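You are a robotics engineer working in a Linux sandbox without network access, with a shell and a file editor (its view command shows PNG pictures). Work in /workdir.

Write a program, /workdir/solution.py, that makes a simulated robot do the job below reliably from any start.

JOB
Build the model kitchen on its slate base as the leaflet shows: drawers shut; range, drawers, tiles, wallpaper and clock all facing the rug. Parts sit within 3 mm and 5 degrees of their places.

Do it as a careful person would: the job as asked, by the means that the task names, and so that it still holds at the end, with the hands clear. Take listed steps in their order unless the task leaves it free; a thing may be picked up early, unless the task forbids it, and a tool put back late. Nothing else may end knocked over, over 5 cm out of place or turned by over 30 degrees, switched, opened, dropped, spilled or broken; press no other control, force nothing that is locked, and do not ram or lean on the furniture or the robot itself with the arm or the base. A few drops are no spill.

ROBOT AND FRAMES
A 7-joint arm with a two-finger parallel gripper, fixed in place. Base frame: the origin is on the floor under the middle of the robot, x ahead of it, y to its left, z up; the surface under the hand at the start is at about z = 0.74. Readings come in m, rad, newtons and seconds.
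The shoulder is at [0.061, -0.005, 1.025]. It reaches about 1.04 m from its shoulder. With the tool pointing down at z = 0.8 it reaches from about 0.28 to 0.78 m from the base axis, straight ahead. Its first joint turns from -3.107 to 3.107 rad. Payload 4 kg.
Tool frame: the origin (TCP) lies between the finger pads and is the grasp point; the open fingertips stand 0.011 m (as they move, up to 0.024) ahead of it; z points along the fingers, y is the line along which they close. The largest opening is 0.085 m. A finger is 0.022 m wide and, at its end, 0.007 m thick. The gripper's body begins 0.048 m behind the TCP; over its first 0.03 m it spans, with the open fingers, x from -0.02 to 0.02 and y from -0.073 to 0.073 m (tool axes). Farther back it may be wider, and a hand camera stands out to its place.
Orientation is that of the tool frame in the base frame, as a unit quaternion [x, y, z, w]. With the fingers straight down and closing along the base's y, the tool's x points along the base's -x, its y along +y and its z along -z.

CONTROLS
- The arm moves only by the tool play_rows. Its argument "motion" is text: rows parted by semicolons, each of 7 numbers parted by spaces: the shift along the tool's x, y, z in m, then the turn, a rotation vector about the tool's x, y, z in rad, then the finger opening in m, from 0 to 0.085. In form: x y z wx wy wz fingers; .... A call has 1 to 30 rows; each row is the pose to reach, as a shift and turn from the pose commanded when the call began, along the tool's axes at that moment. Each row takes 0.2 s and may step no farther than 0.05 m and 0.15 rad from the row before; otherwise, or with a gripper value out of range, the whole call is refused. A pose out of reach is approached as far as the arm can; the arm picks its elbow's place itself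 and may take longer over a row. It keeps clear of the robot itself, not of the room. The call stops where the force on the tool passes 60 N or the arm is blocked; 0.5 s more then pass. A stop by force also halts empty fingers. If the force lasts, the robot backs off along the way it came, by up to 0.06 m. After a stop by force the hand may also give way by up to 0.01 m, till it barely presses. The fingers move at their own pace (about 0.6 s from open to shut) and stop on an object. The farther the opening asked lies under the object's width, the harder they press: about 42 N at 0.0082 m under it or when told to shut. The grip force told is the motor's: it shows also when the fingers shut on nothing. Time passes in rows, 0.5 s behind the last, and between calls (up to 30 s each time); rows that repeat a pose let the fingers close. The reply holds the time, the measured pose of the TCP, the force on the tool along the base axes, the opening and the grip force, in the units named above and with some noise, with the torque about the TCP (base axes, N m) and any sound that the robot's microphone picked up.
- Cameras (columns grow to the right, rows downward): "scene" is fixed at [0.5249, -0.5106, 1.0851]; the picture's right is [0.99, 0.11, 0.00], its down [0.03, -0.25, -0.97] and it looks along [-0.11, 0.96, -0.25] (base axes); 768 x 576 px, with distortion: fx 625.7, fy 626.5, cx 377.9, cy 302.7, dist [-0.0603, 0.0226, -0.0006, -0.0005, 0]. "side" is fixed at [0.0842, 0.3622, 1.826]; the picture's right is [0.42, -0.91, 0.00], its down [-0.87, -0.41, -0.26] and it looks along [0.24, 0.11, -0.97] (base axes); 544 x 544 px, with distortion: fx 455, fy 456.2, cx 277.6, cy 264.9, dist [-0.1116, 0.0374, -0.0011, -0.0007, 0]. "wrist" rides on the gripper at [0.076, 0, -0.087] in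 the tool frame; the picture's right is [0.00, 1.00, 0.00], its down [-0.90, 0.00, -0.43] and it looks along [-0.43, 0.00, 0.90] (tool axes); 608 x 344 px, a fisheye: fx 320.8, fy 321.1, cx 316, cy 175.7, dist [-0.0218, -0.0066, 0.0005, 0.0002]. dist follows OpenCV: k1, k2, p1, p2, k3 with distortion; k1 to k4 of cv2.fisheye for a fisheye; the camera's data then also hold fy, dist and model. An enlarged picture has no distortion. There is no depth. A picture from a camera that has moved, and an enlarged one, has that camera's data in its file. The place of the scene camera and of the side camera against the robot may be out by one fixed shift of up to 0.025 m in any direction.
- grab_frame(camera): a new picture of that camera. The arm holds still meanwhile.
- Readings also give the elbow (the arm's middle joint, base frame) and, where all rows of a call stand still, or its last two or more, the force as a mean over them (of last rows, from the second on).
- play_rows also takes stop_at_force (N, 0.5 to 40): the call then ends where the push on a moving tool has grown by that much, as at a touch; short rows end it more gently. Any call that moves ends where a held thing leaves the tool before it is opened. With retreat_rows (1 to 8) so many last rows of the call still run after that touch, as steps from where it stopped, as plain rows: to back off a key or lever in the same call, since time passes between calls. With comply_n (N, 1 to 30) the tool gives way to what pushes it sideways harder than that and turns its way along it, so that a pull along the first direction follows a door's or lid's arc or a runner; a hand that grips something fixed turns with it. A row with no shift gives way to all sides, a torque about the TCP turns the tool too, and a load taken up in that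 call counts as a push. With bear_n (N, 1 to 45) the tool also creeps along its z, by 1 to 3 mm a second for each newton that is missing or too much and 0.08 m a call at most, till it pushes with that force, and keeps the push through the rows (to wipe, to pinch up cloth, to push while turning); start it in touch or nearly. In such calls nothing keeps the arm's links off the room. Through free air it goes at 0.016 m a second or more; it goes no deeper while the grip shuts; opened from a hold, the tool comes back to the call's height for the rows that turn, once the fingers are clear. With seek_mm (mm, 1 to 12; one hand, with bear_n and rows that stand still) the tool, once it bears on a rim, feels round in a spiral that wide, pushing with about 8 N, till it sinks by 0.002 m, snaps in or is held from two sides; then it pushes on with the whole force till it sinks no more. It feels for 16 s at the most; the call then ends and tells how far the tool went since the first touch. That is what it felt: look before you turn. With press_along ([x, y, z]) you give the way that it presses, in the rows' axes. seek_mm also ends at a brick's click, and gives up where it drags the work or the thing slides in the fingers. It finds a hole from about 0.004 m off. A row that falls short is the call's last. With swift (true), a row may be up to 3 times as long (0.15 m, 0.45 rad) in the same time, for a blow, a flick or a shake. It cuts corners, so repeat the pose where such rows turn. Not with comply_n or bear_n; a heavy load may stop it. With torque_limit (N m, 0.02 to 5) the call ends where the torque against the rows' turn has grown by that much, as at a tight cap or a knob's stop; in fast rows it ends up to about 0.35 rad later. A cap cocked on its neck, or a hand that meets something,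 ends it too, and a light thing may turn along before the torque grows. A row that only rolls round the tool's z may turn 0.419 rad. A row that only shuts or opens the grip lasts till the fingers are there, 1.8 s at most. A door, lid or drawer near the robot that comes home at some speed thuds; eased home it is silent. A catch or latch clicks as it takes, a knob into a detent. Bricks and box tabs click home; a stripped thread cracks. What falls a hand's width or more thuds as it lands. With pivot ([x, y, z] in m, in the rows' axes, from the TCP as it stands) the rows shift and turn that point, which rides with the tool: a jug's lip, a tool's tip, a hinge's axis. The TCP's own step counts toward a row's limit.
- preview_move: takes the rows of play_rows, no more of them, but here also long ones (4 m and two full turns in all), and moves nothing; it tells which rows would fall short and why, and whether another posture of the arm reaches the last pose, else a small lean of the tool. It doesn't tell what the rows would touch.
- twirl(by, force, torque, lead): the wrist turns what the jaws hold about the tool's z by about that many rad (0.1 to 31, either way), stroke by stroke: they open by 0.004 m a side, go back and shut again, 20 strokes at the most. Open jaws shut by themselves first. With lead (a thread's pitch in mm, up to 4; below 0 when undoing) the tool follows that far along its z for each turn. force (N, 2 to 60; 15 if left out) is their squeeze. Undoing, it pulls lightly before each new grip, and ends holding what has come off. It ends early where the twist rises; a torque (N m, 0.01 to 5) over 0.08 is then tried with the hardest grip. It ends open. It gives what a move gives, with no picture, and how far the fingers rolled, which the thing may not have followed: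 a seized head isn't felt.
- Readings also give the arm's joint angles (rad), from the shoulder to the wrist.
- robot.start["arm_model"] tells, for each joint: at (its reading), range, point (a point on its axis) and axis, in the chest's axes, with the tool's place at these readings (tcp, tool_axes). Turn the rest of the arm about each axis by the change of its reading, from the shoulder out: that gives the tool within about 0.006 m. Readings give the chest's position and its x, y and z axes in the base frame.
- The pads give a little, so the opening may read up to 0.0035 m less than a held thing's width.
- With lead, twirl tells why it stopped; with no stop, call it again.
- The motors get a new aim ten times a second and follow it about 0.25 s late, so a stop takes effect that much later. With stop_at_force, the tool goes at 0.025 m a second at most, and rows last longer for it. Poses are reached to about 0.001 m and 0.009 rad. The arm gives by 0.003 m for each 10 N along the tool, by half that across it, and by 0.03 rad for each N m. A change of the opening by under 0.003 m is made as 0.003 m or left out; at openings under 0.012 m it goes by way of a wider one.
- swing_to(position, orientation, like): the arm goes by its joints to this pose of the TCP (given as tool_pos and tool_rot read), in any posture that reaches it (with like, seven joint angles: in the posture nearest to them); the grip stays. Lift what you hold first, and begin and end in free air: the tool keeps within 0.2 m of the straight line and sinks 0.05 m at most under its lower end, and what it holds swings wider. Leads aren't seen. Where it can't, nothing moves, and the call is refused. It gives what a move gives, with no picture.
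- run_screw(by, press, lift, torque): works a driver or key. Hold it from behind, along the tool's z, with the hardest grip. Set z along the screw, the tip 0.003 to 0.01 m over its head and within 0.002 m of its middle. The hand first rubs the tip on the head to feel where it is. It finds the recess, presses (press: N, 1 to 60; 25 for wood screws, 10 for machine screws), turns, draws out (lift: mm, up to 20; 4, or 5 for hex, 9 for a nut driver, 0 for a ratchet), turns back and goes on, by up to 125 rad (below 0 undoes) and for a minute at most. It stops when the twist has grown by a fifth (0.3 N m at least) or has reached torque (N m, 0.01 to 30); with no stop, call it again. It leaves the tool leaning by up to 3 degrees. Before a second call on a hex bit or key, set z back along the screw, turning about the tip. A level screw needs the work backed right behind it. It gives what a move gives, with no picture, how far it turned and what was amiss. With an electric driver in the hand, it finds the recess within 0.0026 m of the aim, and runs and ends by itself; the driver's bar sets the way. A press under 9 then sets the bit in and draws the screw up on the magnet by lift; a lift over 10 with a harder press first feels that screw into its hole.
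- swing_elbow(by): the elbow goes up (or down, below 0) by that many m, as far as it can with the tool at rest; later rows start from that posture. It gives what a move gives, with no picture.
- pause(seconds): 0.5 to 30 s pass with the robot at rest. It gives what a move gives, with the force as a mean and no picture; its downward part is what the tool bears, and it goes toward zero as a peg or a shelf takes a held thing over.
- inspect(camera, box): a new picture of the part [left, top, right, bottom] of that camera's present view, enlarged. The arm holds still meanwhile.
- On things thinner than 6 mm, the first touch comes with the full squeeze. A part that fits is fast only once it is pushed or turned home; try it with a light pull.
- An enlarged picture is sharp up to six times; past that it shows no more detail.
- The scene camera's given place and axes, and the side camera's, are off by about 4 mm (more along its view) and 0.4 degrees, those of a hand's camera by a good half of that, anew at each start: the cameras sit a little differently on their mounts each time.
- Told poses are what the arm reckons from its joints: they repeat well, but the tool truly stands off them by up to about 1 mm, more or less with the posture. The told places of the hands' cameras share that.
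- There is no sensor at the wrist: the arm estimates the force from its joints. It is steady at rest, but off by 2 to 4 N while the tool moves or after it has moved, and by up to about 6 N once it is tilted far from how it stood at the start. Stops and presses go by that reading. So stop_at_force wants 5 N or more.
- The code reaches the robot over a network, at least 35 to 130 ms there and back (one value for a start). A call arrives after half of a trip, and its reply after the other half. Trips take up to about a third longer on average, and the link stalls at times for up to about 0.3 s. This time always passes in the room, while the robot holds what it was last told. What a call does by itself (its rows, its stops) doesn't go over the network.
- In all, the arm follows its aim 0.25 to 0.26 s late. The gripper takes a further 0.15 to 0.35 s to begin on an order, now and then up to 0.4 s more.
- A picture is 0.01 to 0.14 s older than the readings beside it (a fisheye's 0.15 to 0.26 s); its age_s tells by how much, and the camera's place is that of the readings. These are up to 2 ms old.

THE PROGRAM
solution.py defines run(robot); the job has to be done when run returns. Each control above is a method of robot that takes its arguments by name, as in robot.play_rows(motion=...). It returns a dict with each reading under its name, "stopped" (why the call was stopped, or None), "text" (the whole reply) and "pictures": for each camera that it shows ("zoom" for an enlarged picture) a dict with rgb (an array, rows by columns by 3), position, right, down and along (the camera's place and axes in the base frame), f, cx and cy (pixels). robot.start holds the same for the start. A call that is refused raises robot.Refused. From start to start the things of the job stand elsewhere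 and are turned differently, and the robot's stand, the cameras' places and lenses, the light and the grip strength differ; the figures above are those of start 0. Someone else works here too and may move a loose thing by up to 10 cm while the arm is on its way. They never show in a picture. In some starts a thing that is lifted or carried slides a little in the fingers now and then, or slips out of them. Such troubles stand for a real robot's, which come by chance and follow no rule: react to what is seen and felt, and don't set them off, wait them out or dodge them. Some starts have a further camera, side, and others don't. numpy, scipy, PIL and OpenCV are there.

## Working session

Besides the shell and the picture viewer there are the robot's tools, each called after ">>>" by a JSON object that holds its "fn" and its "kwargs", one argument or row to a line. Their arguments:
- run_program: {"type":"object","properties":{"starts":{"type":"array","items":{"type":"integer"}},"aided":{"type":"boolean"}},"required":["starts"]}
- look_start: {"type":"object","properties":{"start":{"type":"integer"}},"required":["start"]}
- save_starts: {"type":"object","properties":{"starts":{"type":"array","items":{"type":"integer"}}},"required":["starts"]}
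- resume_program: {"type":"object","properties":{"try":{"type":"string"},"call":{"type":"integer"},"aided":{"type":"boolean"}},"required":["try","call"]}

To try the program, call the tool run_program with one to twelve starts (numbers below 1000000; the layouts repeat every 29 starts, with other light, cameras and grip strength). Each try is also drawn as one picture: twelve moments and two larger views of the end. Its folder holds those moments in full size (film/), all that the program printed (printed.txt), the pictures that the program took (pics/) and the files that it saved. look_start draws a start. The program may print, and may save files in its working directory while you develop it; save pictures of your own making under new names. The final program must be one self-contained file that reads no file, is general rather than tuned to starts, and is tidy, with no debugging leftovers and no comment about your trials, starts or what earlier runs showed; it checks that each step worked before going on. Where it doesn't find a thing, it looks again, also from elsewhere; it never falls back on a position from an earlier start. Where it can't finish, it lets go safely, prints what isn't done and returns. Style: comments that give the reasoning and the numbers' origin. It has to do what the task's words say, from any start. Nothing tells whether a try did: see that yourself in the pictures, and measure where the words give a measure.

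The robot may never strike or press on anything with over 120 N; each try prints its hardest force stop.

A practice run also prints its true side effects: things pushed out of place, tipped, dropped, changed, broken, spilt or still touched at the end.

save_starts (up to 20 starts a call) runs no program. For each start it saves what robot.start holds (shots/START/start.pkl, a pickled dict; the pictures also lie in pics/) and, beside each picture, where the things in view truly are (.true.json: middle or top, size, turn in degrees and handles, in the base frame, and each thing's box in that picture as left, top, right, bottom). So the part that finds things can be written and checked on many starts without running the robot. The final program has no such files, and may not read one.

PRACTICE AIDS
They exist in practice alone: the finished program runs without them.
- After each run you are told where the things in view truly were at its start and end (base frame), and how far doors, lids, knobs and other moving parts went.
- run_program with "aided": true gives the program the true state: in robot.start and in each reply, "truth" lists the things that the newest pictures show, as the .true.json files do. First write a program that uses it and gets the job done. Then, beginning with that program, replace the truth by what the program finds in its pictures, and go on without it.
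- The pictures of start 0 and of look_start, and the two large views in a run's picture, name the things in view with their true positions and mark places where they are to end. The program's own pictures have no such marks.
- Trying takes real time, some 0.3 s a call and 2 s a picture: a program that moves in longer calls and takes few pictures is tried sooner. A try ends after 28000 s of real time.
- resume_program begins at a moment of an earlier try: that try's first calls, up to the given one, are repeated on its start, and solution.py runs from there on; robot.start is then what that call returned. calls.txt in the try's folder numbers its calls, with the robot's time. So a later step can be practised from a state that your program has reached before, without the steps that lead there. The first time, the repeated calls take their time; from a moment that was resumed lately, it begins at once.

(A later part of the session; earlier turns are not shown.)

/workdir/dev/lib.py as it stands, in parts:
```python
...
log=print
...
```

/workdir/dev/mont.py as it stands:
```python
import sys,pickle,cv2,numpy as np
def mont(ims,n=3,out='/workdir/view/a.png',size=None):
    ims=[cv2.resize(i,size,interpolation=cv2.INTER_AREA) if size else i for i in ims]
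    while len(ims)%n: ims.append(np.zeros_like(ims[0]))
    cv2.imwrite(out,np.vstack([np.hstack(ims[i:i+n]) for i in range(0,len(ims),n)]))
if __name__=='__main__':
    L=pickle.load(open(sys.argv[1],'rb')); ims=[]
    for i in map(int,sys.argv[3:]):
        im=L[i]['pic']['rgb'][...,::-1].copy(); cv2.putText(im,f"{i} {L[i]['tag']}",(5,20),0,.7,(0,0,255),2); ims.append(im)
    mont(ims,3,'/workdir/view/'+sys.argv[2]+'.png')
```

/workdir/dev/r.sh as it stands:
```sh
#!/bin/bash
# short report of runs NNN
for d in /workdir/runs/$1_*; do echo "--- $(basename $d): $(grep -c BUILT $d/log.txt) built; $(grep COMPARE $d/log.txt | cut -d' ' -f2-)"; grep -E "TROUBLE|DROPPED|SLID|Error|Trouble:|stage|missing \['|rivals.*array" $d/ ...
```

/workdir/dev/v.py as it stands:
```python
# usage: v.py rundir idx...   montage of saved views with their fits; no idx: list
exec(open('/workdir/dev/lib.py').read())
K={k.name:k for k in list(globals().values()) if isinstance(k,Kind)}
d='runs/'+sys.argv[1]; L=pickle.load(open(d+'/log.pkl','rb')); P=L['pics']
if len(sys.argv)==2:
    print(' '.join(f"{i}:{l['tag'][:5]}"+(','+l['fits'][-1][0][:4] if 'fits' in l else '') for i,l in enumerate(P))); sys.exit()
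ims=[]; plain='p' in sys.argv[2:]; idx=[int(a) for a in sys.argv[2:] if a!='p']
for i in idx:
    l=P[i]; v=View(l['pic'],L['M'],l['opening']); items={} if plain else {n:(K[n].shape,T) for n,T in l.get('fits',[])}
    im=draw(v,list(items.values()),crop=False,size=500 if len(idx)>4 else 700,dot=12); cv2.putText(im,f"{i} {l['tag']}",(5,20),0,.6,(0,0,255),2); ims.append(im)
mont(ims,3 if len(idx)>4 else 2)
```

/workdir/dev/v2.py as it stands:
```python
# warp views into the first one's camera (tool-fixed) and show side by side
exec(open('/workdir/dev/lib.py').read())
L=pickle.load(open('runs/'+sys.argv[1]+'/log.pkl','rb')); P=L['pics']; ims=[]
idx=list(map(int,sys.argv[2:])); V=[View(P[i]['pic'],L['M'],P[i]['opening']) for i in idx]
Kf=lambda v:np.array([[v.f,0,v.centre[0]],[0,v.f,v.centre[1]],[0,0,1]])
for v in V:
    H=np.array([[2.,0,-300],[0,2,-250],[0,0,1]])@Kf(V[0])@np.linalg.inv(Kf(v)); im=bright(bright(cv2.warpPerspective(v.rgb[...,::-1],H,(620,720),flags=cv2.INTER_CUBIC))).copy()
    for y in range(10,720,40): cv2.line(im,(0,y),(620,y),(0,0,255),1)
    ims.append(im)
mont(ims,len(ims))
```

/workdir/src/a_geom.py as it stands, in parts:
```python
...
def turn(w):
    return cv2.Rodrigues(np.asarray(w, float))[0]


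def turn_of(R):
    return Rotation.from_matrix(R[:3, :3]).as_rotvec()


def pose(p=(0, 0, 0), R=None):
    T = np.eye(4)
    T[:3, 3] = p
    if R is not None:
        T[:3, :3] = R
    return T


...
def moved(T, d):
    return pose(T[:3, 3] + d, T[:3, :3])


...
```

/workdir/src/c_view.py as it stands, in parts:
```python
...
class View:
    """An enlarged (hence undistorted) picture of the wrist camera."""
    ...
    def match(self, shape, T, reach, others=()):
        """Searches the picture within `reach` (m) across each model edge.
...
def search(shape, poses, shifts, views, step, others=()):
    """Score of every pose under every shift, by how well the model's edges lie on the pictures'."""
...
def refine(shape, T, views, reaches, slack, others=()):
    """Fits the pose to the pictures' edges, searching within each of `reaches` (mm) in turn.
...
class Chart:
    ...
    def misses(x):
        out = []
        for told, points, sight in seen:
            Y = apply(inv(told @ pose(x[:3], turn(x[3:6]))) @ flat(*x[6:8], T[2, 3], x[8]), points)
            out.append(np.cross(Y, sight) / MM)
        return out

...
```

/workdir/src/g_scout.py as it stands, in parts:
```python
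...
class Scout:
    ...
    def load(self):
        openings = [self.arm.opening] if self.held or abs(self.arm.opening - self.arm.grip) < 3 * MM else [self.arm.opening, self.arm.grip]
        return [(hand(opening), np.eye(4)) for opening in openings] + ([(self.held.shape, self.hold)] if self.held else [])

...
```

```bash
cd /workdir && sed -n '/=== 1 /,$p' runs/022_start2/log.txt | cut -c1-220 | grep -v '^ ' | head -90; grep calibrated runs/022_start2/log.txt
```

```text
[302] === 1 carcass
[314]   REPLY out of reach, approached as far as the arm can row 1
[324]   fit carcass 0.86 955 [0.19 0.4  0.  ] 0.1
[324]   fit carcass 0.78 609 [0.18 0.19 0.  ] 0.2
[324] stage 1.4529099904348954 [ 0.21  0.25 -0.94] -0.20943951023931956
[335]   fit carcass 0.92 333 [-0.06 -0.41 -0.  ] -0.1
[335]   fit carcass 0.92 333 [-0.05 -0.44 -0.14] -0.1
[337]   fit carcass 0.91 331 [-0.06 -0.08 -0.  ] -0.0
[337]   fit carcass 0.91 664 [-0.02 -0.06 -0.11] -0.0
[341]   fit carcass 0.86 313 [ 0.08 -0.01  0.  ] 0.1
[341]   fit carcass 0.90 977 [0.02 0.01 0.05] 0.0
[343]   fit carcass 0.51 312 [-0.51  3.06  0.  ] -2.9
[343]   gripped 58.2 58.0 28.0 [0.24 1.1  8.3 ]
[343]   hold [ 1.1   2.13 -7.5 ] [-0.75 -1.18  2.63]
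[346]   held#19 0.46 [-0.61 -0.29  0.69] free 0.57 [ 2.45  1.26 -5.09] [-0.49 -0.39  1.67] 58.2
[346] SLID
[353]   REPLY out of reach, approached as far as the arm can row 1
[357]   held#20 0.37 [-1.31 -0.15  1.33] free 0.50 [ 1.59 -0.38  3.35] [-0.46  2.61  1.26] 57.9
[357] SLID
[363]   lowered [-0.28  0.62  4.24] [-0.95  0.99  9.79]
[369]   fit carcass 0.56 666 [-0.07 -1.25 -4.96] 2.9
[369] plan carcass 0.02 [ 0.    0.   62.44] [ 0.  0. -1.] 0.078 0.07
[372]   fit carcass 0.55 339 [-0.05 -0.21 -0.  ] -0.0
[372]   fit carcass 0.55 339 [-0.14 -0.2  -0.21] -0.0
[374]   fit carcass 0.57 342 [-0.19  0.22  0.  ] -0.1
[374]   fit carcass 0.56 680 [-0.04  0.24  0.17] -0.0
[377]   fit carcass 0.53 346 [ 0.29 -0.33 -0.  ] 0.1
[377]   fit carcass 0.54 1026 [ 0.03 -0.06 -0.06] -0.0
[380]   fit carcass 0.82 311 [ 0.44 -0.47 -0.  ] 0.0
[380]   gripped 57.9 58.0 28.0 [1.77 2.   0.99]
[380]   hold [-0.13 -0.11  0.12] [-0.15 -0.01  0.12]
[383]   held#27 0.88 [-0.07  0.03  0.08] free 0.88 [-0.07  0.04  0.08] [-0.03  0.01 -0.  ] 57.9
[387]   fit base 0.91 1828 [ 0.19 -0.12 -0.12] 0.0
[389]   fit base 0.87 3430 [-0.06 -0.06  0.23] 0.0
[391]   fit base 0.86 4791 [ 0.03  0.05 -0.18] -0.0
[393]   held#31 0.87 [ 0.14  0.   -0.01] free 0.87 [0.15 0.01 0.  ] [-0.02  0.11 -0.03] 57.9
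[395]   lowered [-0.33  0.15 -0.02] [1.45 0.66 2.9 ]
[401]   fit carcass 0.91 565 [-0.61 -0.56 -0.37] -0.0
[401] BUILT 1 carcass [-0.36 -0.68 -0.39] -0.0
[401] CHECKPOINT 1 264
[401] === 2 drawer
[416]   fit drawer 0.83 852 [-0.08 -0.37  0.  ] -0.0
[416] plan drawer 0.65 [  0.   -21.5   21.97] [ 0.  0. -1.] 0.0746 0.0666
[419]   fit drawer 0.91 435 [-0.1  -0.01 -0.  ] 0.0
[419]   fit drawer 0.92 435 [-0.23  0.05 -0.43] 0.1
[422]   fit drawer 0.89 428 [-0.13  0.12  0.  ] -0.1
[422]   fit drawer 0.90 863 [0.02 0.02 0.22] -0.1
[424]   fit drawer 0.84 423 [-0.08  0.12 -0.  ] 0.0
[424]   fit drawer 0.87 1286 [0.01 0.02 0.04] -0.0
[427]   fit drawer 0.84 413 [0.28 0.01 0.  ] 0.1
[427]   gripped 54.699999999999996 54.6 29.8 [2.29 0.9  1.42]
[427]   hold [ 0.09 -0.2   0.59] [-0.03  0.    0.08]
[430]   held#40 0.78 [-0.16  0.01  0.2 ] free 0.67 [-0.48 -0.04 -0.07] [ 0.    5.35 -0.01] 54.699999999999996
[437]   fit carcass 0.90 183 [0.41 0.11 0.17] -0.1
[440]   fit carcass 0.90 357 [ 0.01 -0.01  0.1 ] -0.0
[442]   fit carcass 0.90 500 [-0.02  0.02 -0.08] -0.0
[444]   fit carcass 0.90 658 [ 0.01 -0.03  0.07] 0.0
[445]   held#45 0.89 [ 0.01 -0.07  1.29] free 0.91 [ 0.24 -0.11  0.8 ] [ 0.01  4.06 -0.01] 54.699999999999996
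[448]   inside 0.004 [-0.29 -3.56  0.09] [-3.   -3.58  4.24]
[448]   fit carcass 0.91 167 [-0.08 -0.   -0.  ] 0.2
[450]   short None [0.01 0.01] [-4.5 -4.7  2.3]
[451] STOP [0.977, 0.719, 0.075, 1.717, -0.079, 0.719, -0.082] [ 0.93  0.72  0.    1.71  0.    0.71 -0.15] [ 0.93  0.48  0.79 -0.   -0.   -0.15] (np.float64(0.005248222771000174), np.float64(0.012809243954070945))
[451] TROUBLE the arm stopped (short of its aim)
[452] Traceback (most recent call last):
<run_path>.Trouble: the arm stopped (short of its aim)

[50] calibrated 6 [ 0.32 -0.54 -0.12] [ 0.05  0.18 -0.27] [431.81 333.65 761.5 ] -44.986571174186984
[158] calibrated 18 [ 0.81 -1.32 -0.21] [-0.08  0.11 -0.28] [431.78 333.61 761.5 ] -45.003489780817894
```

```bash
cd /workdir && python3 dev/v.py 022_start2 13 17 18 19 20 22 39 45 46
```

```text
(no output)
```

View /workdir/view/a.png

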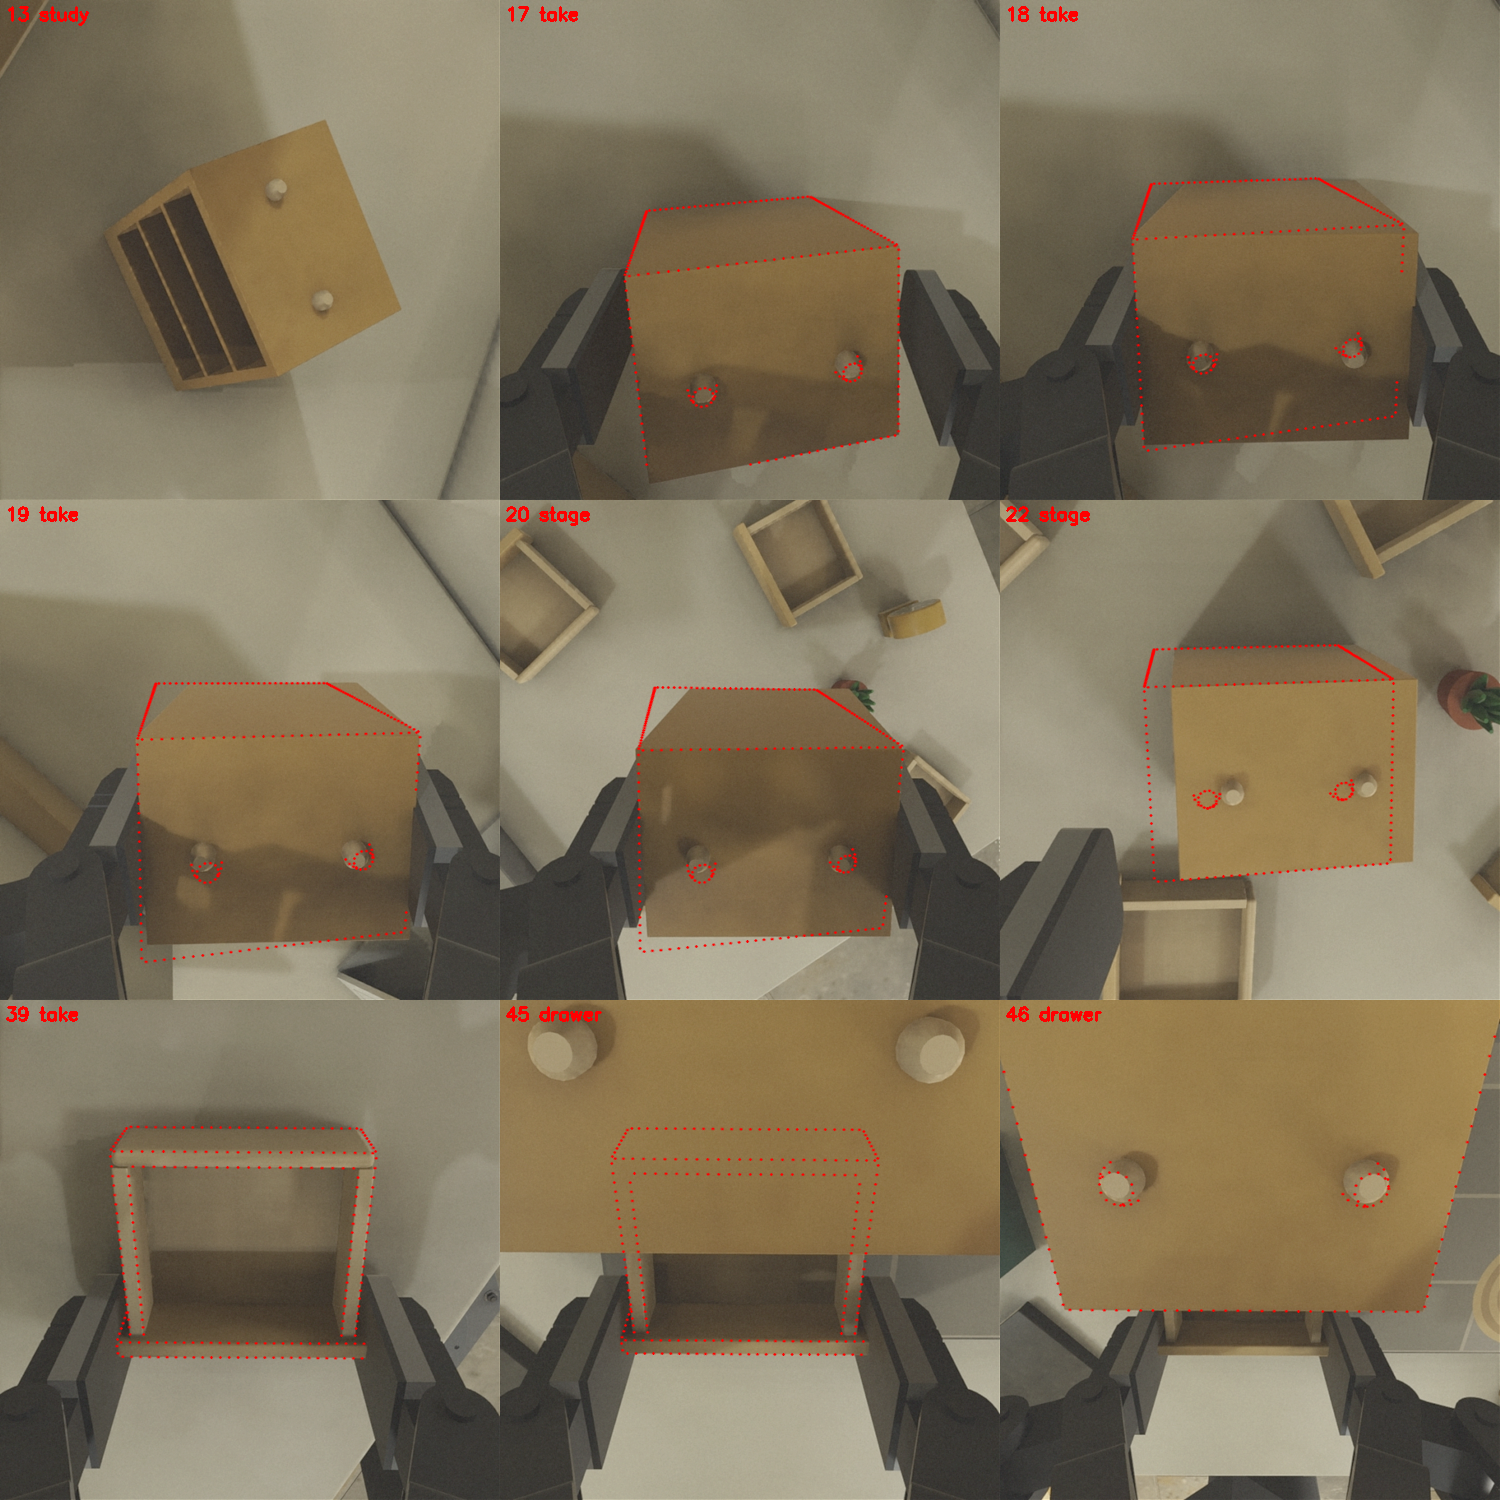

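```bash
cd /workdir && python3 dev/v2.py 022_start2 39 40 45; grep -h "inside 0.004" runs/022_*/log.txt | cut -c1-100 | head -40; for s in 3 6 8; do echo "== $s"; grep -B7 -m1 -E "TROUBLE the (arm stopped \(short|carcass is not|range missed)" runs/022_start$s/log.txt | cut -c1-250; done
```

```text
[515]   inside 0.004 [-0.35  0.37 -0.62] [-1.1  -1.79 -0.04]
[590]   inside 0.004 [-1.03 -0.4  -0.94] [-1.32 -0.83  0.38]
[662]   inside 0.004 [ 0.04  0.24 -0.04] [-0.56  0.56  0.78]
[733]   inside 0.004 [-0.49  0.13 -0.3 ] [-1.21 -0.18 -0.03]
[888]   inside 0.004 [-0.2   0.45  0.44] [-0.27  0.05 -0.57]
[951]   inside 0.004 [-0.59  0.05  0.03] [-1.49 -0.5  -0.26]
[448]   inside 0.004 [-0.29 -3.56  0.09] [-3.   -3.58  4.24]
[454]   inside 0.004 [-0.37  0.22  0.37] [2.23 2.07 0.18]
[533]   inside 0.004 [-0.38 -0.24  0.3 ] [1.14 1.03 1.12]
[607]   inside 0.004 [ 0.45 -0.12  0.69] [ 0.63 -0.59  1.07]
[461]   inside 0.004 [ 0.35 -0.46 -0.34] [-0.02  0.22 -0.7 ]
[527]   inside 0.004 [-0.29 -0.35  0.44] [ 0.96 -0.61 -0.95]
[594]   inside 0.004 [-0.11  0.01 -0.19] [ 0.07 -0.57 -0.81]
[659]   inside 0.004 [-0.09  0.19  0.47] [-1.01  0.31  0.19]
[747]   inside 0.004 [ 0.17  0.83 -0.17] [-2.03 -0.35 -0.91]
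[918]   inside 0.004 [-0.06  0.06  0.5 ] [ 0.43 -1.93 -1.34]
[389]   inside 0.004 [0.02 0.46 0.41] [0.2  1.02 0.53]
[458]   inside 0.004 [-0.34  0.26 -0.54] [-0.67  0.42  0.71]
[528]   inside 0.004 [-0.42  0.03  0.1 ] [-0.17 -0.34 -0.77]
[598]   inside 0.004 [-0.17 -0.07  0.13] [ 0.26 -0.23  0.15]
[670]   inside 0.004 [ 0.48 -0.52 -0.17] [-0.25 -0.11 -0.88]
[821]   inside 0.004 [-0.46  0.6  -0.12] [-1.75  0.47  0.18]
== 3
[643] STOP [-0.065, 1.47, -1.876, 1.763, -1.806, -2.049, 3.06] [0.63 0.58 0.   1.75 0.21 1.   1.14] [ 0.5   0.41  0.86 -0.2   0.15  1.4 ] (np.float64(0.0052555663317258965), np.float64(0.21519884180321341))
[643] look skipped: the arm stopped (short of its aim)
[643]   fit drawer 0.74 418 [ 0.01 -0.67  0.  ] -0.1
[643] plan drawer 0.82 [  0.   -18.33  23.23] [ 0.    0.13 -0.99] 0.0746 0.0666
[645]   REPLY out of reach, approached as far as the arm can row 2 (row 2: joint 6, 7 at its end (1 is at the shoulder); short by 0.011 m and 0.0 rad)
[645]   short None [0.01 0.01] [ 1.1  2.2 -1. ]
[646] STOP [-0.065, 1.398, -1.888, 1.74, -1.868, -2.051, 3.063] [0.61 0.48 0.   1.74 0.17 1.07 0.98] [ 0.49  0.4   0.9  -0.17  0.13  1.19] (np.float64(0.011221853679316995), np.float64(0.007206931102079544))
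[646] TROUBLE the arm stopped (short of its aim)
== 6
[965]   fit worktop 0.85 262 [-0.15  0.07 -0.  ] -0.1
[965]   fit worktop 0.84 797 [-0.08 -0.07 -0.14] -0.0
[967]   fit worktop 0.74 235 [-0.08  0.   -0.  ] -0.0
[967]   gripped 58.099999999999994 57.8 23.2 [1.45 1.68 0.12]
[967]   hold [-0.22  0.24  0.49] [-0.   -0.06  0.43]
[969]   held#165 0.93 [ 0.13 -0.02 -0.19] free 0.64 [ 2.65 -0.03 -1.33] [ 0.02 -5.06  0.02] 58.099999999999994
[973]   fit carcass 0.37 268 [ 0.7   0.84 -0.09] -3.2
[973] TROUBLE the carcass is not in its place
== 8
[981]   hold [-1.    0.5   0.32] [ 0.14  0.07 -0.22]
[985]   held#175 0.82 [-0.16 -0.02 -0.16] free 0.82 [-0.18 -0.02 -0.17] [ 0.   -0.16  0.04] 50.9
[990]   fit base 0.86 669 [-0.11  0.16  0.21] -0.1
[992]   fit base 0.88 1582 [-0.03  0.03 -0.03] 0.0
[994]   fit base 0.88 2713 [0.05 0.05 0.02] 0.0
[996]   held#179 0.81 [0.24 0.04 0.02] free 0.78 [1.34 0.22 0.94] [ 0.06  0.77 -0.1 ] 50.9
[998]   lowered [0.25 0.17 1.81] [-0.67 -0.42  3.8 ]
[998] TROUBLE the range missed its pegs
```

View /workdir/view/a.png

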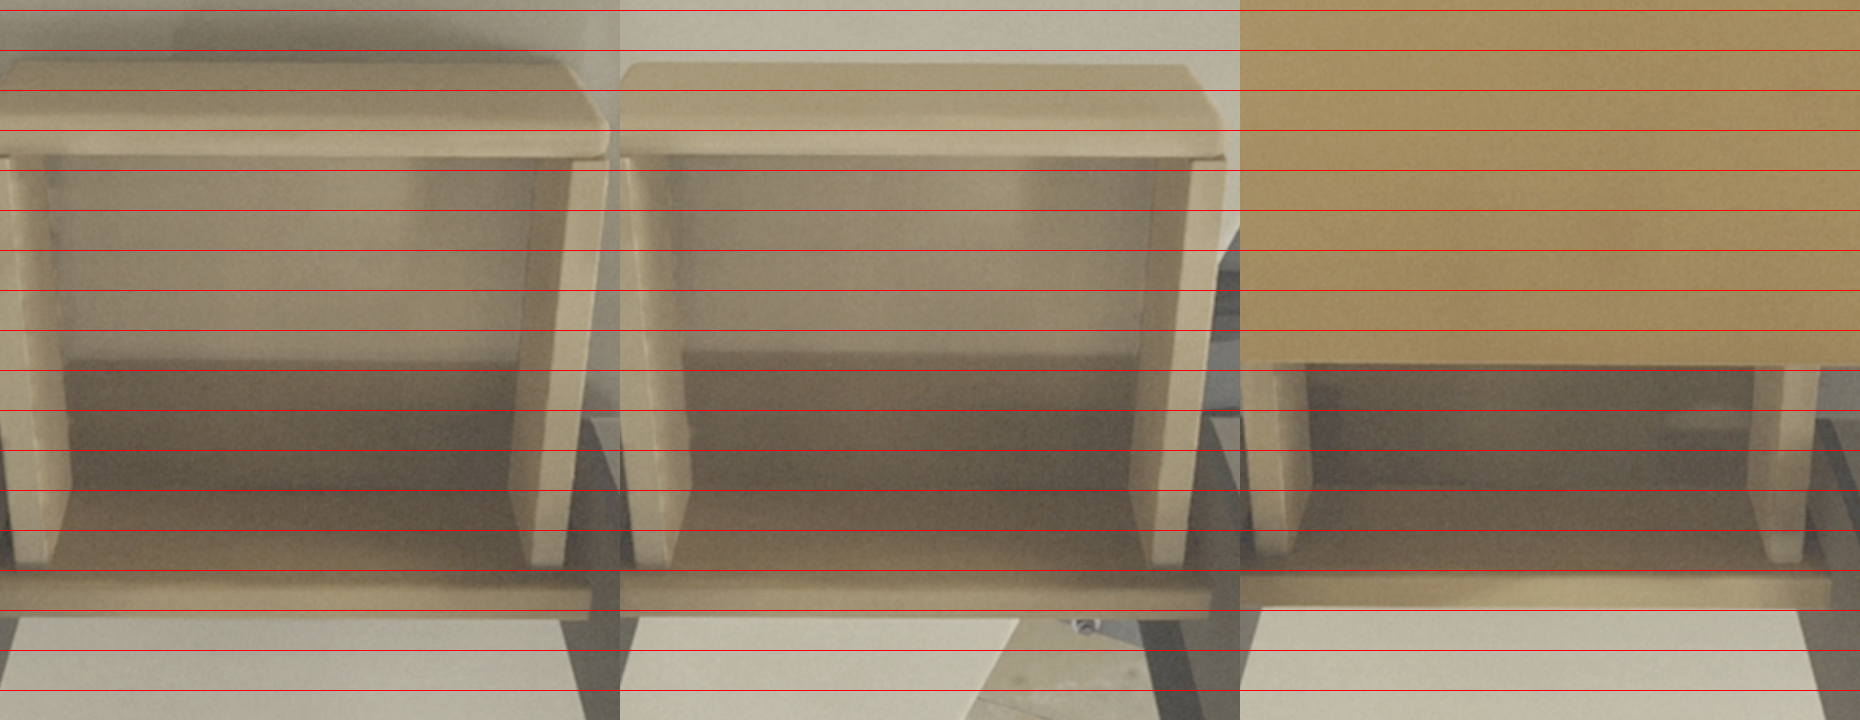

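```bash
cd /workdir && grep -h -B1 SLID runs/022_start[1346]/log.txt | cut -c1-200; echo; sed -n '/DROPPED drawer/,/=== 8/p' runs/022_start6/log.txt | cut -c1-170 | grep -v "fit drawer 0.[89]" | head -70
```

```text
[393]   held#22 0.57 [0.84 0.04 0.44] free 0.94 [-0.24 -0.03  3.31] [ 0.05 -0.25 -0.04] 58.0
[393] SLID
--
[316]   held#10 0.42 [ 0.28  0.01 -0.26] free 0.80 [ 0.54 -0.02  4.38] [ 0.04  0.21 -0.03] 57.9
[316] SLID
--
[269]   held#10 0.41 [0.05 0.05 0.28] free 0.89 [0.41 0.05 4.52] [-0.06  0.34  0.06] 58.099999999999994
[269] SLID
--
[592]   held#82 0.78 [-1.42  0.12  2.82] free 0.89 [-0.46  0.08  1.95] [-0.02 -4.73  0.05] 54.699999999999996
[592] SLID

[804] DROPPED drawer at [131.35  -8.19 135.43]
[815]   REPLY out of reach, approached as far as the arm can row 1
[842]   REPLY out of reach, approached as far as the arm can row 1
[876]   rivals [('drawer', np.float64(0.76), array([  0.,   0.,   1., 740.])), ('drawer', np.float64(0.75), array([ -0.  ,  -0.03,  -1.  , 756.29])), ('drawer', np.float6
[876] drawer 0.76 -> drawer 0.76 [ 256.7  -115.85]
[876] === 7 drawer
[891]   REPLY out of reach, approached as far as the arm can row 1
[892]   fit drawer 0.69 849 [ 0.05 -0.65 -0.  ] 0.0
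[892] plan drawer 0.39 [  0.   -24.67  23.23] [ 0.   -0.13 -0.99] 0.0746 0.0666
[902]   fit drawer 0.76 408 [0.37 0.96 0.  ] -0.3
[902]   gripped 54.699999999999996 54.6 23.6 [ 1.36  0.02 -0.9 ]
[902]   hold [-0.76  0.36  0.41] [-0.04  0.12  0.46]
[904]   held#148 0.84 [-0.41  0.02  0.53] free 0.86 [-0.69  0.02  0.8 ] [ 0.   -0.91 -0.01] 54.699999999999996
[908]   fit carcass 0.88 158 [ 0.63 -0.54 -0.07] 0.1
[910]   fit carcass 0.87 323 [-0.07  0.12 -0.21] 0.0
[912]   fit carcass 0.88 490 [0.01 0.02 0.13] -0.0
[914]   fit carcass 0.88 670 [-0.04 -0.01  0.01] -0.0
[916]   held#153 0.86 [-0.27  0.01  0.35] free 0.74 [ 0.33 -0.02  0.11] [ 0.04 -3.6  -0.02] 54.699999999999996
[918]   inside 0.004 [-0.06  0.06  0.5 ] [ 0.43 -1.93 -1.34]
[918]   fit carcass 0.92 246 [-0.12  0.08  0.  ] -0.1
[921]   inside 0.029000000000000012 [ 0.1  -0.24  0.17] [ 0.15 -0.58 -1.28]
[921]   fit carcass 0.89 285 [-0.19 -0.08  0.  ] -0.2
[926]   fit carcass 0.76 310 [-0.54  0.32  0.27] -0.0
[930]   pushed [ 0.25  0.49 -0.41] [-2.78 -0.74  0.48]
[934]   fit carcass 0.80 508 [-0.38 -0.33  0.45] 0.0
[934]   fit drawer 0.68 248 [0.09 0.37 0.38] -0.1
[934]   drawer [-0.16  0.83 -0.07] carcass [-1.   -0.12  0.97]
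[934] BUILT 7 drawer [-1.08  0.68  0.9 ] 0.0
[934] CHECKPOINT 7 738
[934] === 8 worktop
```

```bash
cd /workdir && sed -n '/=== 4 drawer/,/=== 5/p' runs/022_start6/log.txt | cut -c1-170; python3 dev/v.py 022_start6 | tr ' ' '\n' | sed -n '70,170p' | tr '\n' ' '
```

```text
[543] === 4 drawer
[561]   fit drawer 0.79 848 [-0.17  0.35 -0.  ] 0.2
[561] plan drawer 0.45 [  0.   -24.67  23.23] [ 0.   -0.13 -0.99] 0.0746 0.0666
[564]   fit drawer 0.88 434 [-0.11 -0.07 -0.  ] -0.0
[564]   fit drawer 0.89 434 [-0.08  0.03 -0.23] -0.0
[566]   fit drawer 0.85 425 [0.02 0.19 0.  ] 0.1
[566]   fit drawer 0.86 860 [-0.05 -0.11  0.36] -0.0
[568]   fit drawer 0.84 418 [-0.12 -0.23  0.  ] 0.0
[568]   fit drawer 0.85 1278 [-0.02  0.   -0.07] 0.0
[571]   fit drawer 0.79 407 [-0.39 -0.28  0.  ] 0.0
[571]   gripped 54.699999999999996 54.6 22.3 [-0.08  0.44 -0.31]
[571]   hold [0.57 0.14 1.11] [ 0.04  0.3  -0.25]
[573]   held#77 0.79 [-0.26 -0.01  0.38] free 0.80 [-0.45 -0.02  0.59] [ 0.01 -0.52  0.  ] 54.699999999999996
[585]   fit carcass 0.89 158 [ 0.84 -0.34 -0.33] -0.1
[587]   fit carcass 0.89 324 [ 0.04  0.02 -0.27] -0.0
[589]   fit carcass 0.89 493 [ 0.01  0.04 -0.03] -0.0
[591]   fit carcass 0.88 677 [ 0.05 -0.05  0.06] -0.1
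[592]   held#82 0.78 [-1.42  0.12  2.82] free 0.89 [-0.46  0.08  1.95] [-0.02 -4.73  0.05] 54.699999999999996
[592] SLID
[594]   inside 0.004 [-0.11  0.01 -0.19] [ 0.07 -0.57 -0.81]
[594]   fit carcass 0.46 195 [3.13 0.93 0.  ] 0.2
[598]   inside 0.029000000000000005 [-0.05 -0.19 -0.07] [-1.06 -0.86 -1.17]
[598]   fit carcass 0.34 277 [-0.13  1.59 -0.  ] -0.2
[603]   fit carcass 0.39 311 [-0.58  0.96  0.43] 0.1
[603]   fit drawer 0.29 236 [-0.17  0.3   0.75] -1.4
[607]   pushed [ 0.24 -0.27 -0.18] [-0.13  0.7  -0.13]
[610]   fit carcass 0.43 590 [0.2  0.51 0.09] -0.4
[610]   fit drawer 0.30 260 [0.9  0.48 0.01] -4.6
[610]   drawer [ 0.54  0.48 -0.08] carcass [-1.76  1.17  0.64]
[610] BUILT 4 drawer [-1.32  1.67  0.57] -4.6
[610] CHECKPOINT 4 480
[610] === 5 drawer
69:drawe 70:drawe,draw 71:study 72:study,draw 73:take,draw 74:take,draw 75:take,draw 76:take,draw 77:take,draw 78:drawe,carc 79:drawe,carc 80:drawe,carc 81:drawe,carc 82:drawe,draw 83:drawe,carc 84:drawe,carc 85:drawe,draw 86:drawe 87:drawe,draw 88:study 89:study,draw 90:take,draw 91:take,draw 92:take,draw 93:take,draw 94:take,draw 95:drawe,carc 96:drawe,carc 97:drawe,carc 98:drawe,carc 99:drawe,draw 100:drawe,carc 101:drawe,carc 102:drawe,draw 103:drawe 104:drawe,draw 105:recov 106:recov 107:recov 108:recov 109:study 110:study,draw 111:take,draw 112:take,draw 113:take,draw 114:take,draw 115:take,draw 116:drawe,carc 117:drawe,carc 118:drawe,carc 119:drawe,carc 120:drawe,draw 121:drawe,carc 122:drawe,carc 123:drawe,draw 124:drawe 125:drawe,draw 126:study 127:study,draw 128:take,draw 129:take,draw 130:take,draw 131:take,draw 132:take,draw 133:recov 134:recov 135:recov 136:recov 137:recov 138:recov 139:recov 140:recov 141:recov 142:study 143:study,draw 144:take,draw 145:take,draw 146:take,draw 147:take,draw 148:take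,draw 149:drawe,carc 150:drawe,carc 151:drawe,carc 152:drawe,carc 153:drawe,draw 154:drawe,carc 155:drawe,carc 156:drawe,draw 157:drawe 158:drawe,draw 159:study 160:study,work 161:take,work 162:take,work 163:take,work 164:take,work 165:take,work 166:seat,carc 
```

View /workdir/runs/022_start6/film.png

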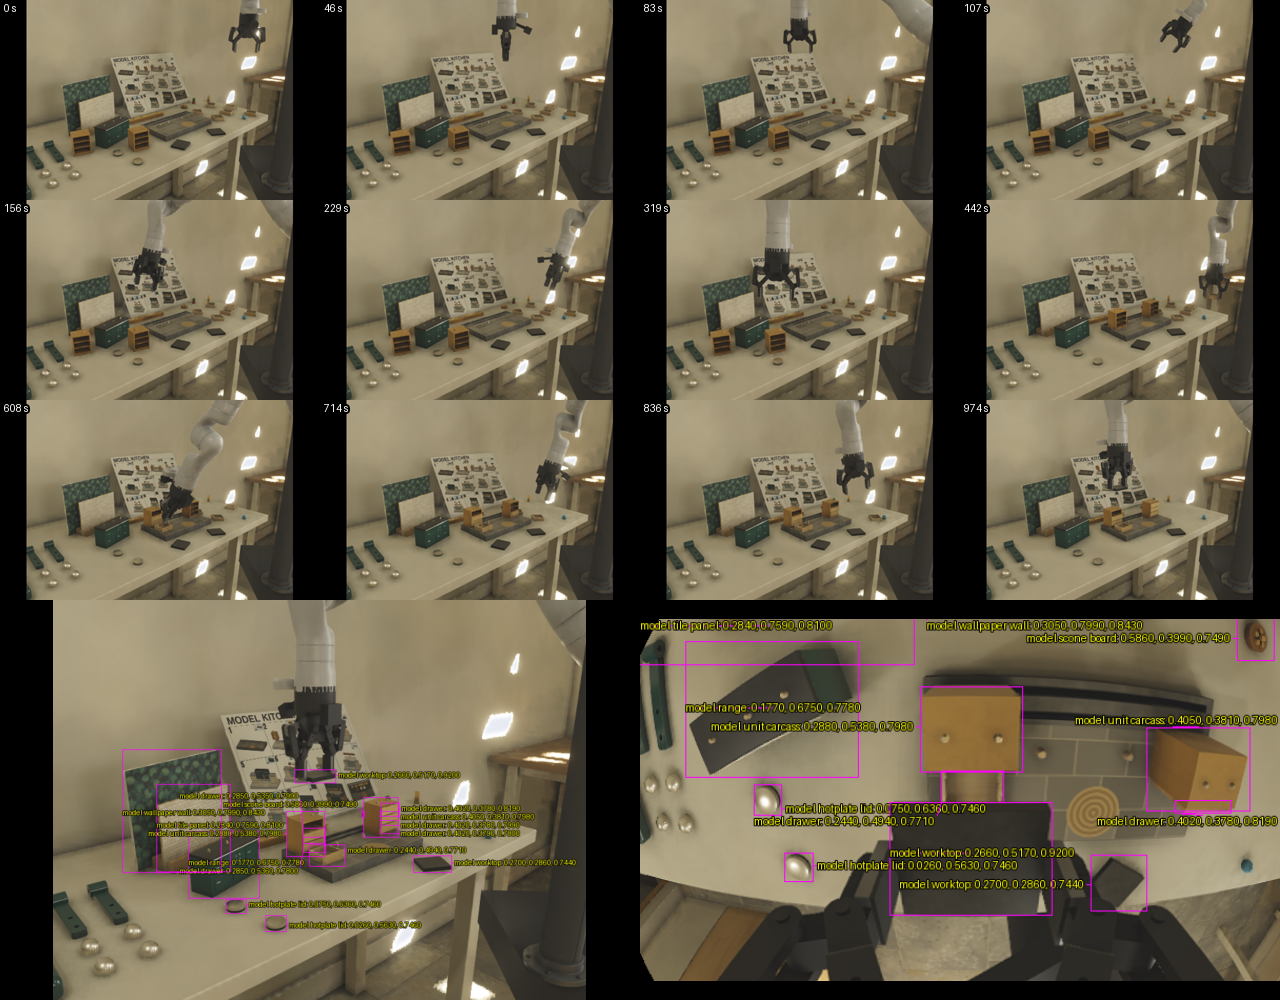

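```bash
cd /workdir
cat > dev/h1.py <<'E'
exec(open('/workdir/dev/lib.py').read())
import re,copy
K={k.name:k for k in list(globals().values()) if isinstance(k,Kind)}
def traced(shape,T,view,others=()):
    i,_,normal,offset,weight,_=view.match(shape,T,0.8*MM,others)
    t=copy.copy(shape); t.p=shape.p.copy(); t.sharp=np.zeros(len(shape.p),bool)
    t.p[i]+=(normal*offset[:,None])@T[:3,:3]; t.sharp[i]=weight>0.3
    t.hides=lambda X,eye,grow=0: np.zeros(len(X),bool)
    return t
for d in sorted(glob.glob('runs/022_*')):
    L=pickle.load(open(d+'/log.pkl','rb')); P=L['pics']; new=False; out=[]
    V=lambda i:View(P[i]['pic'],L['M'],P[i]['opening'])
    for line in open(d+'/log.txt'):
        if 'gripped' in line: new=True
        m=re.search(r'held#(\d+)',line)
        if not m: continue
        i=int(m[1])
        if new:
            r=V(i-1); name,T=P[i-1]['fits'][0]; hold=inv(r.tool)@T; k=K[name]; sh=traced(k.shape,T,r); new=False
        v=V(i); others=[(K[n].shape,U) for n,U in P[i-1].get('fits',[]) if n=='carcass' and name=='drawer']
        axis=np.abs(hold[1,:3]); sl=lambda s,tw:np.r_[s*np.sqrt(np.maximum(1-axis**2,0))+0.2*MM*axis,tw*axis+0.002]
        f0=refine(sh,v.tool@hold,[v],(0.4,),sl(0.1*MM,0.001),others)
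        f1=refine(sh,v.tool@hold,[v],(1.2,0.8,0.6,0.4,0.4),sl(2*MM,0.04),others)
        best=None
        for dz in (0,2,4,6):
          for tw in ((-4,0,4)):
            U=v.tool@moved(pose(R=turn(EY*tw*DEG))@hold,EZ*dz*MM)
            f=refine(sh,U,[v],(1.5,1,0.6,0.4,0.4),sl(2*MM,0.04),others)
            if best is None or f.share>best.share: best=f
        def fmt(f): D=inv(v.tool)@f.T@inv(hold); return f"{f.share:.2f} ({D[0,3]/MM:.1f},{D[2,3]/MM:.1f},{turn_of(D)[1]/DEG:.1f})"
        out.append(f"#{i} {name[:4]} {f0.share:.2f}|{fmt(f1)}|{fmt(best)}"+(' ***' if best.share>f0.share+0.12 else ''))
    print(d); print('\n'.join('   '.join(out[k:k+2]) for k in range(0,len(out),2)))
E
python3 dev/h1.py 2>&1 | tail -80
```

```text
runs/022_start1
#6 carc 0.76|0.77 (-0.1,0.1,-0.0)|0.77 (-0.1,0.1,-0.0)   #10 carc 0.79|0.80 (-0.1,0.3,0.1)|0.80 (-0.1,0.3,0.1)
#18 carc 0.91|0.91 (-0.1,0.1,-0.0)|0.91 (-0.1,0.1,-0.0)   #22 carc 0.32|0.40 (-0.1,0.4,1.1)|0.83 (0.1,3.3,-0.3) ***
#42 draw 0.81|0.82 (-0.0,0.0,-0.2)|0.82 (-0.0,0.0,-0.2)   #47 draw 0.89|0.89 (-0.1,0.1,0.3)|0.89 (-0.2,0.2,0.9)
#59 draw 0.81|0.82 (0.0,0.0,0.0)|0.82 (0.0,0.0,-0.0)   #64 draw 0.65|0.68 (-0.8,0.1,-0.5)|0.69 (3.3,0.2,-0.3)
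#76 draw 0.74|0.76 (-0.0,-0.1,-0.5)|0.76 (-0.0,-0.1,-0.5)   #81 draw 0.62|0.64 (-0.1,0.1,-0.2)|0.65 (2.5,0.6,1.0)
#93 draw 0.86|0.87 (-0.1,0.1,-0.0)|0.87 (-0.1,0.1,-0.1)   #98 draw 0.67|0.68 (-0.1,-0.0,0.6)|0.71 (-1.7,0.9,4.0)
#118 draw 0.78|0.78 (-0.0,0.1,-0.1)|0.78 (-0.0,0.1,-0.1)   #119 draw 0.75|0.76 (-0.0,0.1,-0.2)|0.76 (-0.0,0.1,-0.2)
#126 draw 0.77|0.77 (-0.0,-0.0,-0.3)|0.77 (-0.0,-0.0,-0.2)   #131 draw 0.87|0.88 (0.3,-0.2,-1.0)|0.88 (0.3,-0.2,-1.0)
#143 draw 0.65|0.68 (-0.1,0.0,-0.5)|0.69 (-0.2,0.1,-0.7)   #148 draw 0.63|0.64 (-0.5,0.6,0.8)|0.69 (2.7,0.4,1.1)
#160 work 0.80|0.83 (-0.1,0.1,0.1)|0.83 (-0.1,0.1,0.1)   #164 work 0.89|0.90 (-0.1,-0.0,0.0)|0.90 (-0.1,0.0,-0.0)
#184 work 0.88|0.88 (-0.1,0.0,0.2)|0.88 (-0.2,0.1,0.1)   #188 work 0.84|0.83 (-0.0,-0.2,0.1)|0.83 (-0.0,-0.2,0.1)
#197 rang 0.48|0.57 (0.3,-0.1,-0.2)|0.57 (0.3,-0.1,-0.2)   #198 rang 0.53|0.58 (0.3,-0.2,-0.2)|0.60 (-0.0,2.7,-0.2)
#211 rang 0.85|0.88 (-0.0,0.4,-0.1)|0.89 (-0.0,0.4,-0.1)   #215 rang 0.61|0.61 (0.2,0.1,0.2)|0.61 (0.2,0.1,0.2)
#224 scon 0.23|0.91 (-0.4,-0.4,-0.2)|0.92 (-0.4,-0.3,-0.2) ***   #228 scon 0.63|0.87 (-0.1,-1.1,0.4)|0.87 (-0.1,-1.1,0.4) ***
#237 hotp 0.91|0.91 (-0.1,0.1,-0.1)|0.91 (-0.1,0.1,-0.1)   #249 hotp 0.91|0.91 (-0.0,0.0,-0.1)|0.91 (-0.0,0.0,-0.1)
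#253 hotp 0.84|0.85 (0.0,0.1,-0.3)|0.85 (0.0,0.1,-0.3)   #262 hotp 0.90|0.91 (0.1,-0.1,-0.3)|0.91 (0.1,-0.1,-0.3)
#266 hotp 0.81|0.82 (0.1,-0.1,-0.2)|0.82 (0.1,-0.1,-0.2)
runs/022_start2
#6 carc 0.91|0.92 (0.1,-0.1,-0.1)|0.92 (0.1,-0.1,-0.1)   #10 carc 0.83|0.84 (-0.1,0.1,0.1)|0.84 (-0.1,0.1,0.1)
#19 carc 0.62|0.62 (0.0,-0.0,-0.0)|0.62 (0.0,-0.0,-0.0)   #20 carc 0.27|0.33 (-0.8,1.5,0.8)|0.54 (-1.1,2.4,2.5) ***
#27 carc 0.85|0.86 (-0.0,0.0,-0.1)|0.86 (-0.0,0.0,-0.1)   #31 carc 0.84|0.83 (0.1,-0.0,0.0)|0.83 (0.1,-0.0,0.0)
#40 draw 0.82|0.82 (-0.0,0.0,-0.1)|0.82 (-0.0,0.0,-0.2)   #45 draw 0.22|0.84 (0.6,0.9,-1.9)|0.84 (0.7,0.9,-2.0) ***
runs/022_start3
#6 carc 0.83|0.84 (0.1,-0.1,-0.1)|0.84 (0.1,-0.1,-0.1)   #10 carc 0.29|0.35 (0.3,-0.6,0.3)|0.77 (0.4,4.4,0.1) ***
#19 carc 0.79|0.81 (-0.0,0.1,-0.1)|0.81 (-0.0,0.1,-0.1)   #23 carc 0.81|0.82 (0.1,-0.1,0.1)|0.82 (0.1,-0.1,0.1)
#32 draw 0.76|0.76 (-0.0,0.0,0.1)|0.76 (-0.0,0.0,0.0)   #37 draw 0.70|0.70 (-0.1,0.1,0.4)|0.70 (3.0,0.3,1.2)
#48 draw 0.79|0.79 (0.0,0.0,0.0)|0.79 (0.0,0.0,-0.0)   #53 draw 0.67|0.71 (-0.9,0.3,0.6)|0.73 (-1.2,0.6,1.5)
#65 draw 0.79|0.80 (-0.0,0.0,-0.1)|0.80 (-0.0,0.0,-0.0)   #70 draw 0.80|0.82 (-0.1,0.2,0.3)|0.82 (-0.2,0.2,0.2)
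runs/022_start4
#6 carc 0.93|0.93 (0.0,-0.0,-0.1)|0.93 (0.0,-0.0,-0.1)   #10 carc 0.33|0.34 (0.0,0.3,0.3)|0.90 (0.1,4.5,0.3) ***
runs/022_start6
#17 carc 0.76|0.77 (0.0,-0.0,-0.2)|0.77 (0.0,-0.0,-0.2)   #21 carc 0.75|0.76 (0.0,-0.1,-0.1)|0.76 (0.0,-0.1,-0.1)
#30 carc 0.86|0.87 (-0.0,0.0,-0.1)|0.87 (-0.0,0.1,-0.1)   #34 carc 0.73|0.72 (0.1,-0.0,0.1)|0.73 (0.0,0.0,0.1)
#43 draw 0.79|0.79 (-0.1,0.1,-0.0)|0.79 (-0.1,0.1,-0.0)   #48 draw 0.67|0.74 (-0.6,0.4,1.3)|0.74 (-0.6,0.4,1.3)
#60 draw 0.67|0.67 (0.0,0.0,-0.1)|0.68 (-0.0,0.0,-0.2)   #65 draw 0.70|0.75 (-0.6,0.3,1.2)|0.75 (-0.6,0.3,1.2)
#77 draw 0.79|0.79 (-0.0,0.1,-0.0)|0.79 (-0.0,0.1,0.0)   #82 draw 0.25|0.57 (-1.1,2.5,-0.2)|0.73 (1.2,0.0,-4.3) ***
#94 draw 0.80|0.80 (0.0,-0.1,-0.2)|0.80 (-0.0,-0.1,-0.2)   #99 draw 0.69|0.69 (0.0,0.0,0.2)|0.69 (0.0,0.0,0.2)
#115 draw 0.83|0.83 (0.0,-0.0,-0.0)|0.83 (0.0,-0.0,-0.1)   #120 draw 0.64|0.64 (-0.1,0.2,0.6)|0.66 (0.3,-0.2,-1.1)
#132 draw 0.85|0.84 (0.0,0.0,0.1)|0.85 (0.0,0.0,0.1)   #148 draw 0.78|0.80 (-0.0,0.2,0.2)|0.80 (-0.0,0.2,0.1)
#153 draw 0.68|0.68 (-0.1,0.1,-0.3)|0.69 (-0.1,0.1,-0.2)   #165 work 0.65|0.65 (-0.0,0.0,-0.1)|0.65 (-0.0,0.0,-0.1)
runs/022_start8
#6 carc 0.83|0.84 (-0.1,0.0,-0.0)|0.84 (-0.1,0.0,-0.0)   #10 carc 0.75|0.76 (0.1,0.1,-0.0)|0.76 (0.1,0.1,-0.0)
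#19 carc 0.84|0.85 (-0.1,0.0,-0.1)|0.85 (-0.1,0.1,-0.1)   #23 carc 0.81|0.81 (-0.0,0.0,0.1)|0.81 (-0.0,0.0,0.1)
#32 draw 0.83|0.83 (0.0,-0.1,-0.2)|0.83 (0.0,-0.1,-0.3)   #37 draw 0.94|0.94 (0.1,-0.1,-0.6)|0.94 (0.1,-0.1,-0.6)
#49 draw 0.79|0.81 (-0.1,0.1,-0.2)|0.82 (-0.1,0.1,-0.3)   #54 draw 0.75|0.76 (-0.0,0.1,0.3)|0.76 (0.1,-0.0,-0.1)
#66 draw 0.79|0.79 (-0.0,0.0,0.0)|0.79 (-0.0,0.0,-0.0)   #71 draw 0.74|0.75 (0.0,-0.0,0.0)|0.75 (0.0,-0.0,0.1)
#83 draw 0.80|0.80 (-0.0,0.1,-0.1)|0.80 (-0.0,0.1,-0.1)   #88 draw 0.84|0.86 (0.5,-0.5,-1.5)|0.87 (0.5,-0.5,-1.6)
#99 draw 0.85|0.85 (0.0,-0.0,-0.1)|0.85 (-0.0,0.0,-0.1)   #104 draw 0.82|0.84 (-0.1,0.1,0.6)|0.84 (-0.1,0.1,0.6)
#124 draw 0.80|0.81 (-0.0,-0.0,-0.2)|0.82 (-0.0,-0.0,-0.2)   #125 draw 0.66|0.67 (-0.1,0.2,-0.3)|0.67 (-0.1,0.2,-0.3)
#132 draw 0.81|0.82 (-0.1,0.1,-0.2)|0.82 (-0.1,0.1,-0.2)   #137 draw 0.82|0.84 (-0.1,0.1,-0.2)|0.84 (-0.1,0.1,-0.2)
#149 work 0.82|0.85 (-0.2,0.0,0.2)|0.85 (-0.2,0.0,0.2)   #153 work 0.82|0.84 (-0.1,0.0,0.2)|0.84 (-0.1,0.1,0.1)
#162 work 0.95|0.95 (-0.1,0.1,0.0)|0.95 (-0.1,0.1,-0.0)   #166 work 0.86|0.86 (-0.0,-0.1,0.2)|0.86 (-0.0,-0.1,0.2)
#175 rang 0.91|0.91 (-0.0,-0.0,-0.0)|0.92 (-0.0,0.0,-0.0)   #179 rang 0.60|0.71 (0.1,-0.2,-0.8)|0.71 (0.1,-0.2,-0.8)
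```

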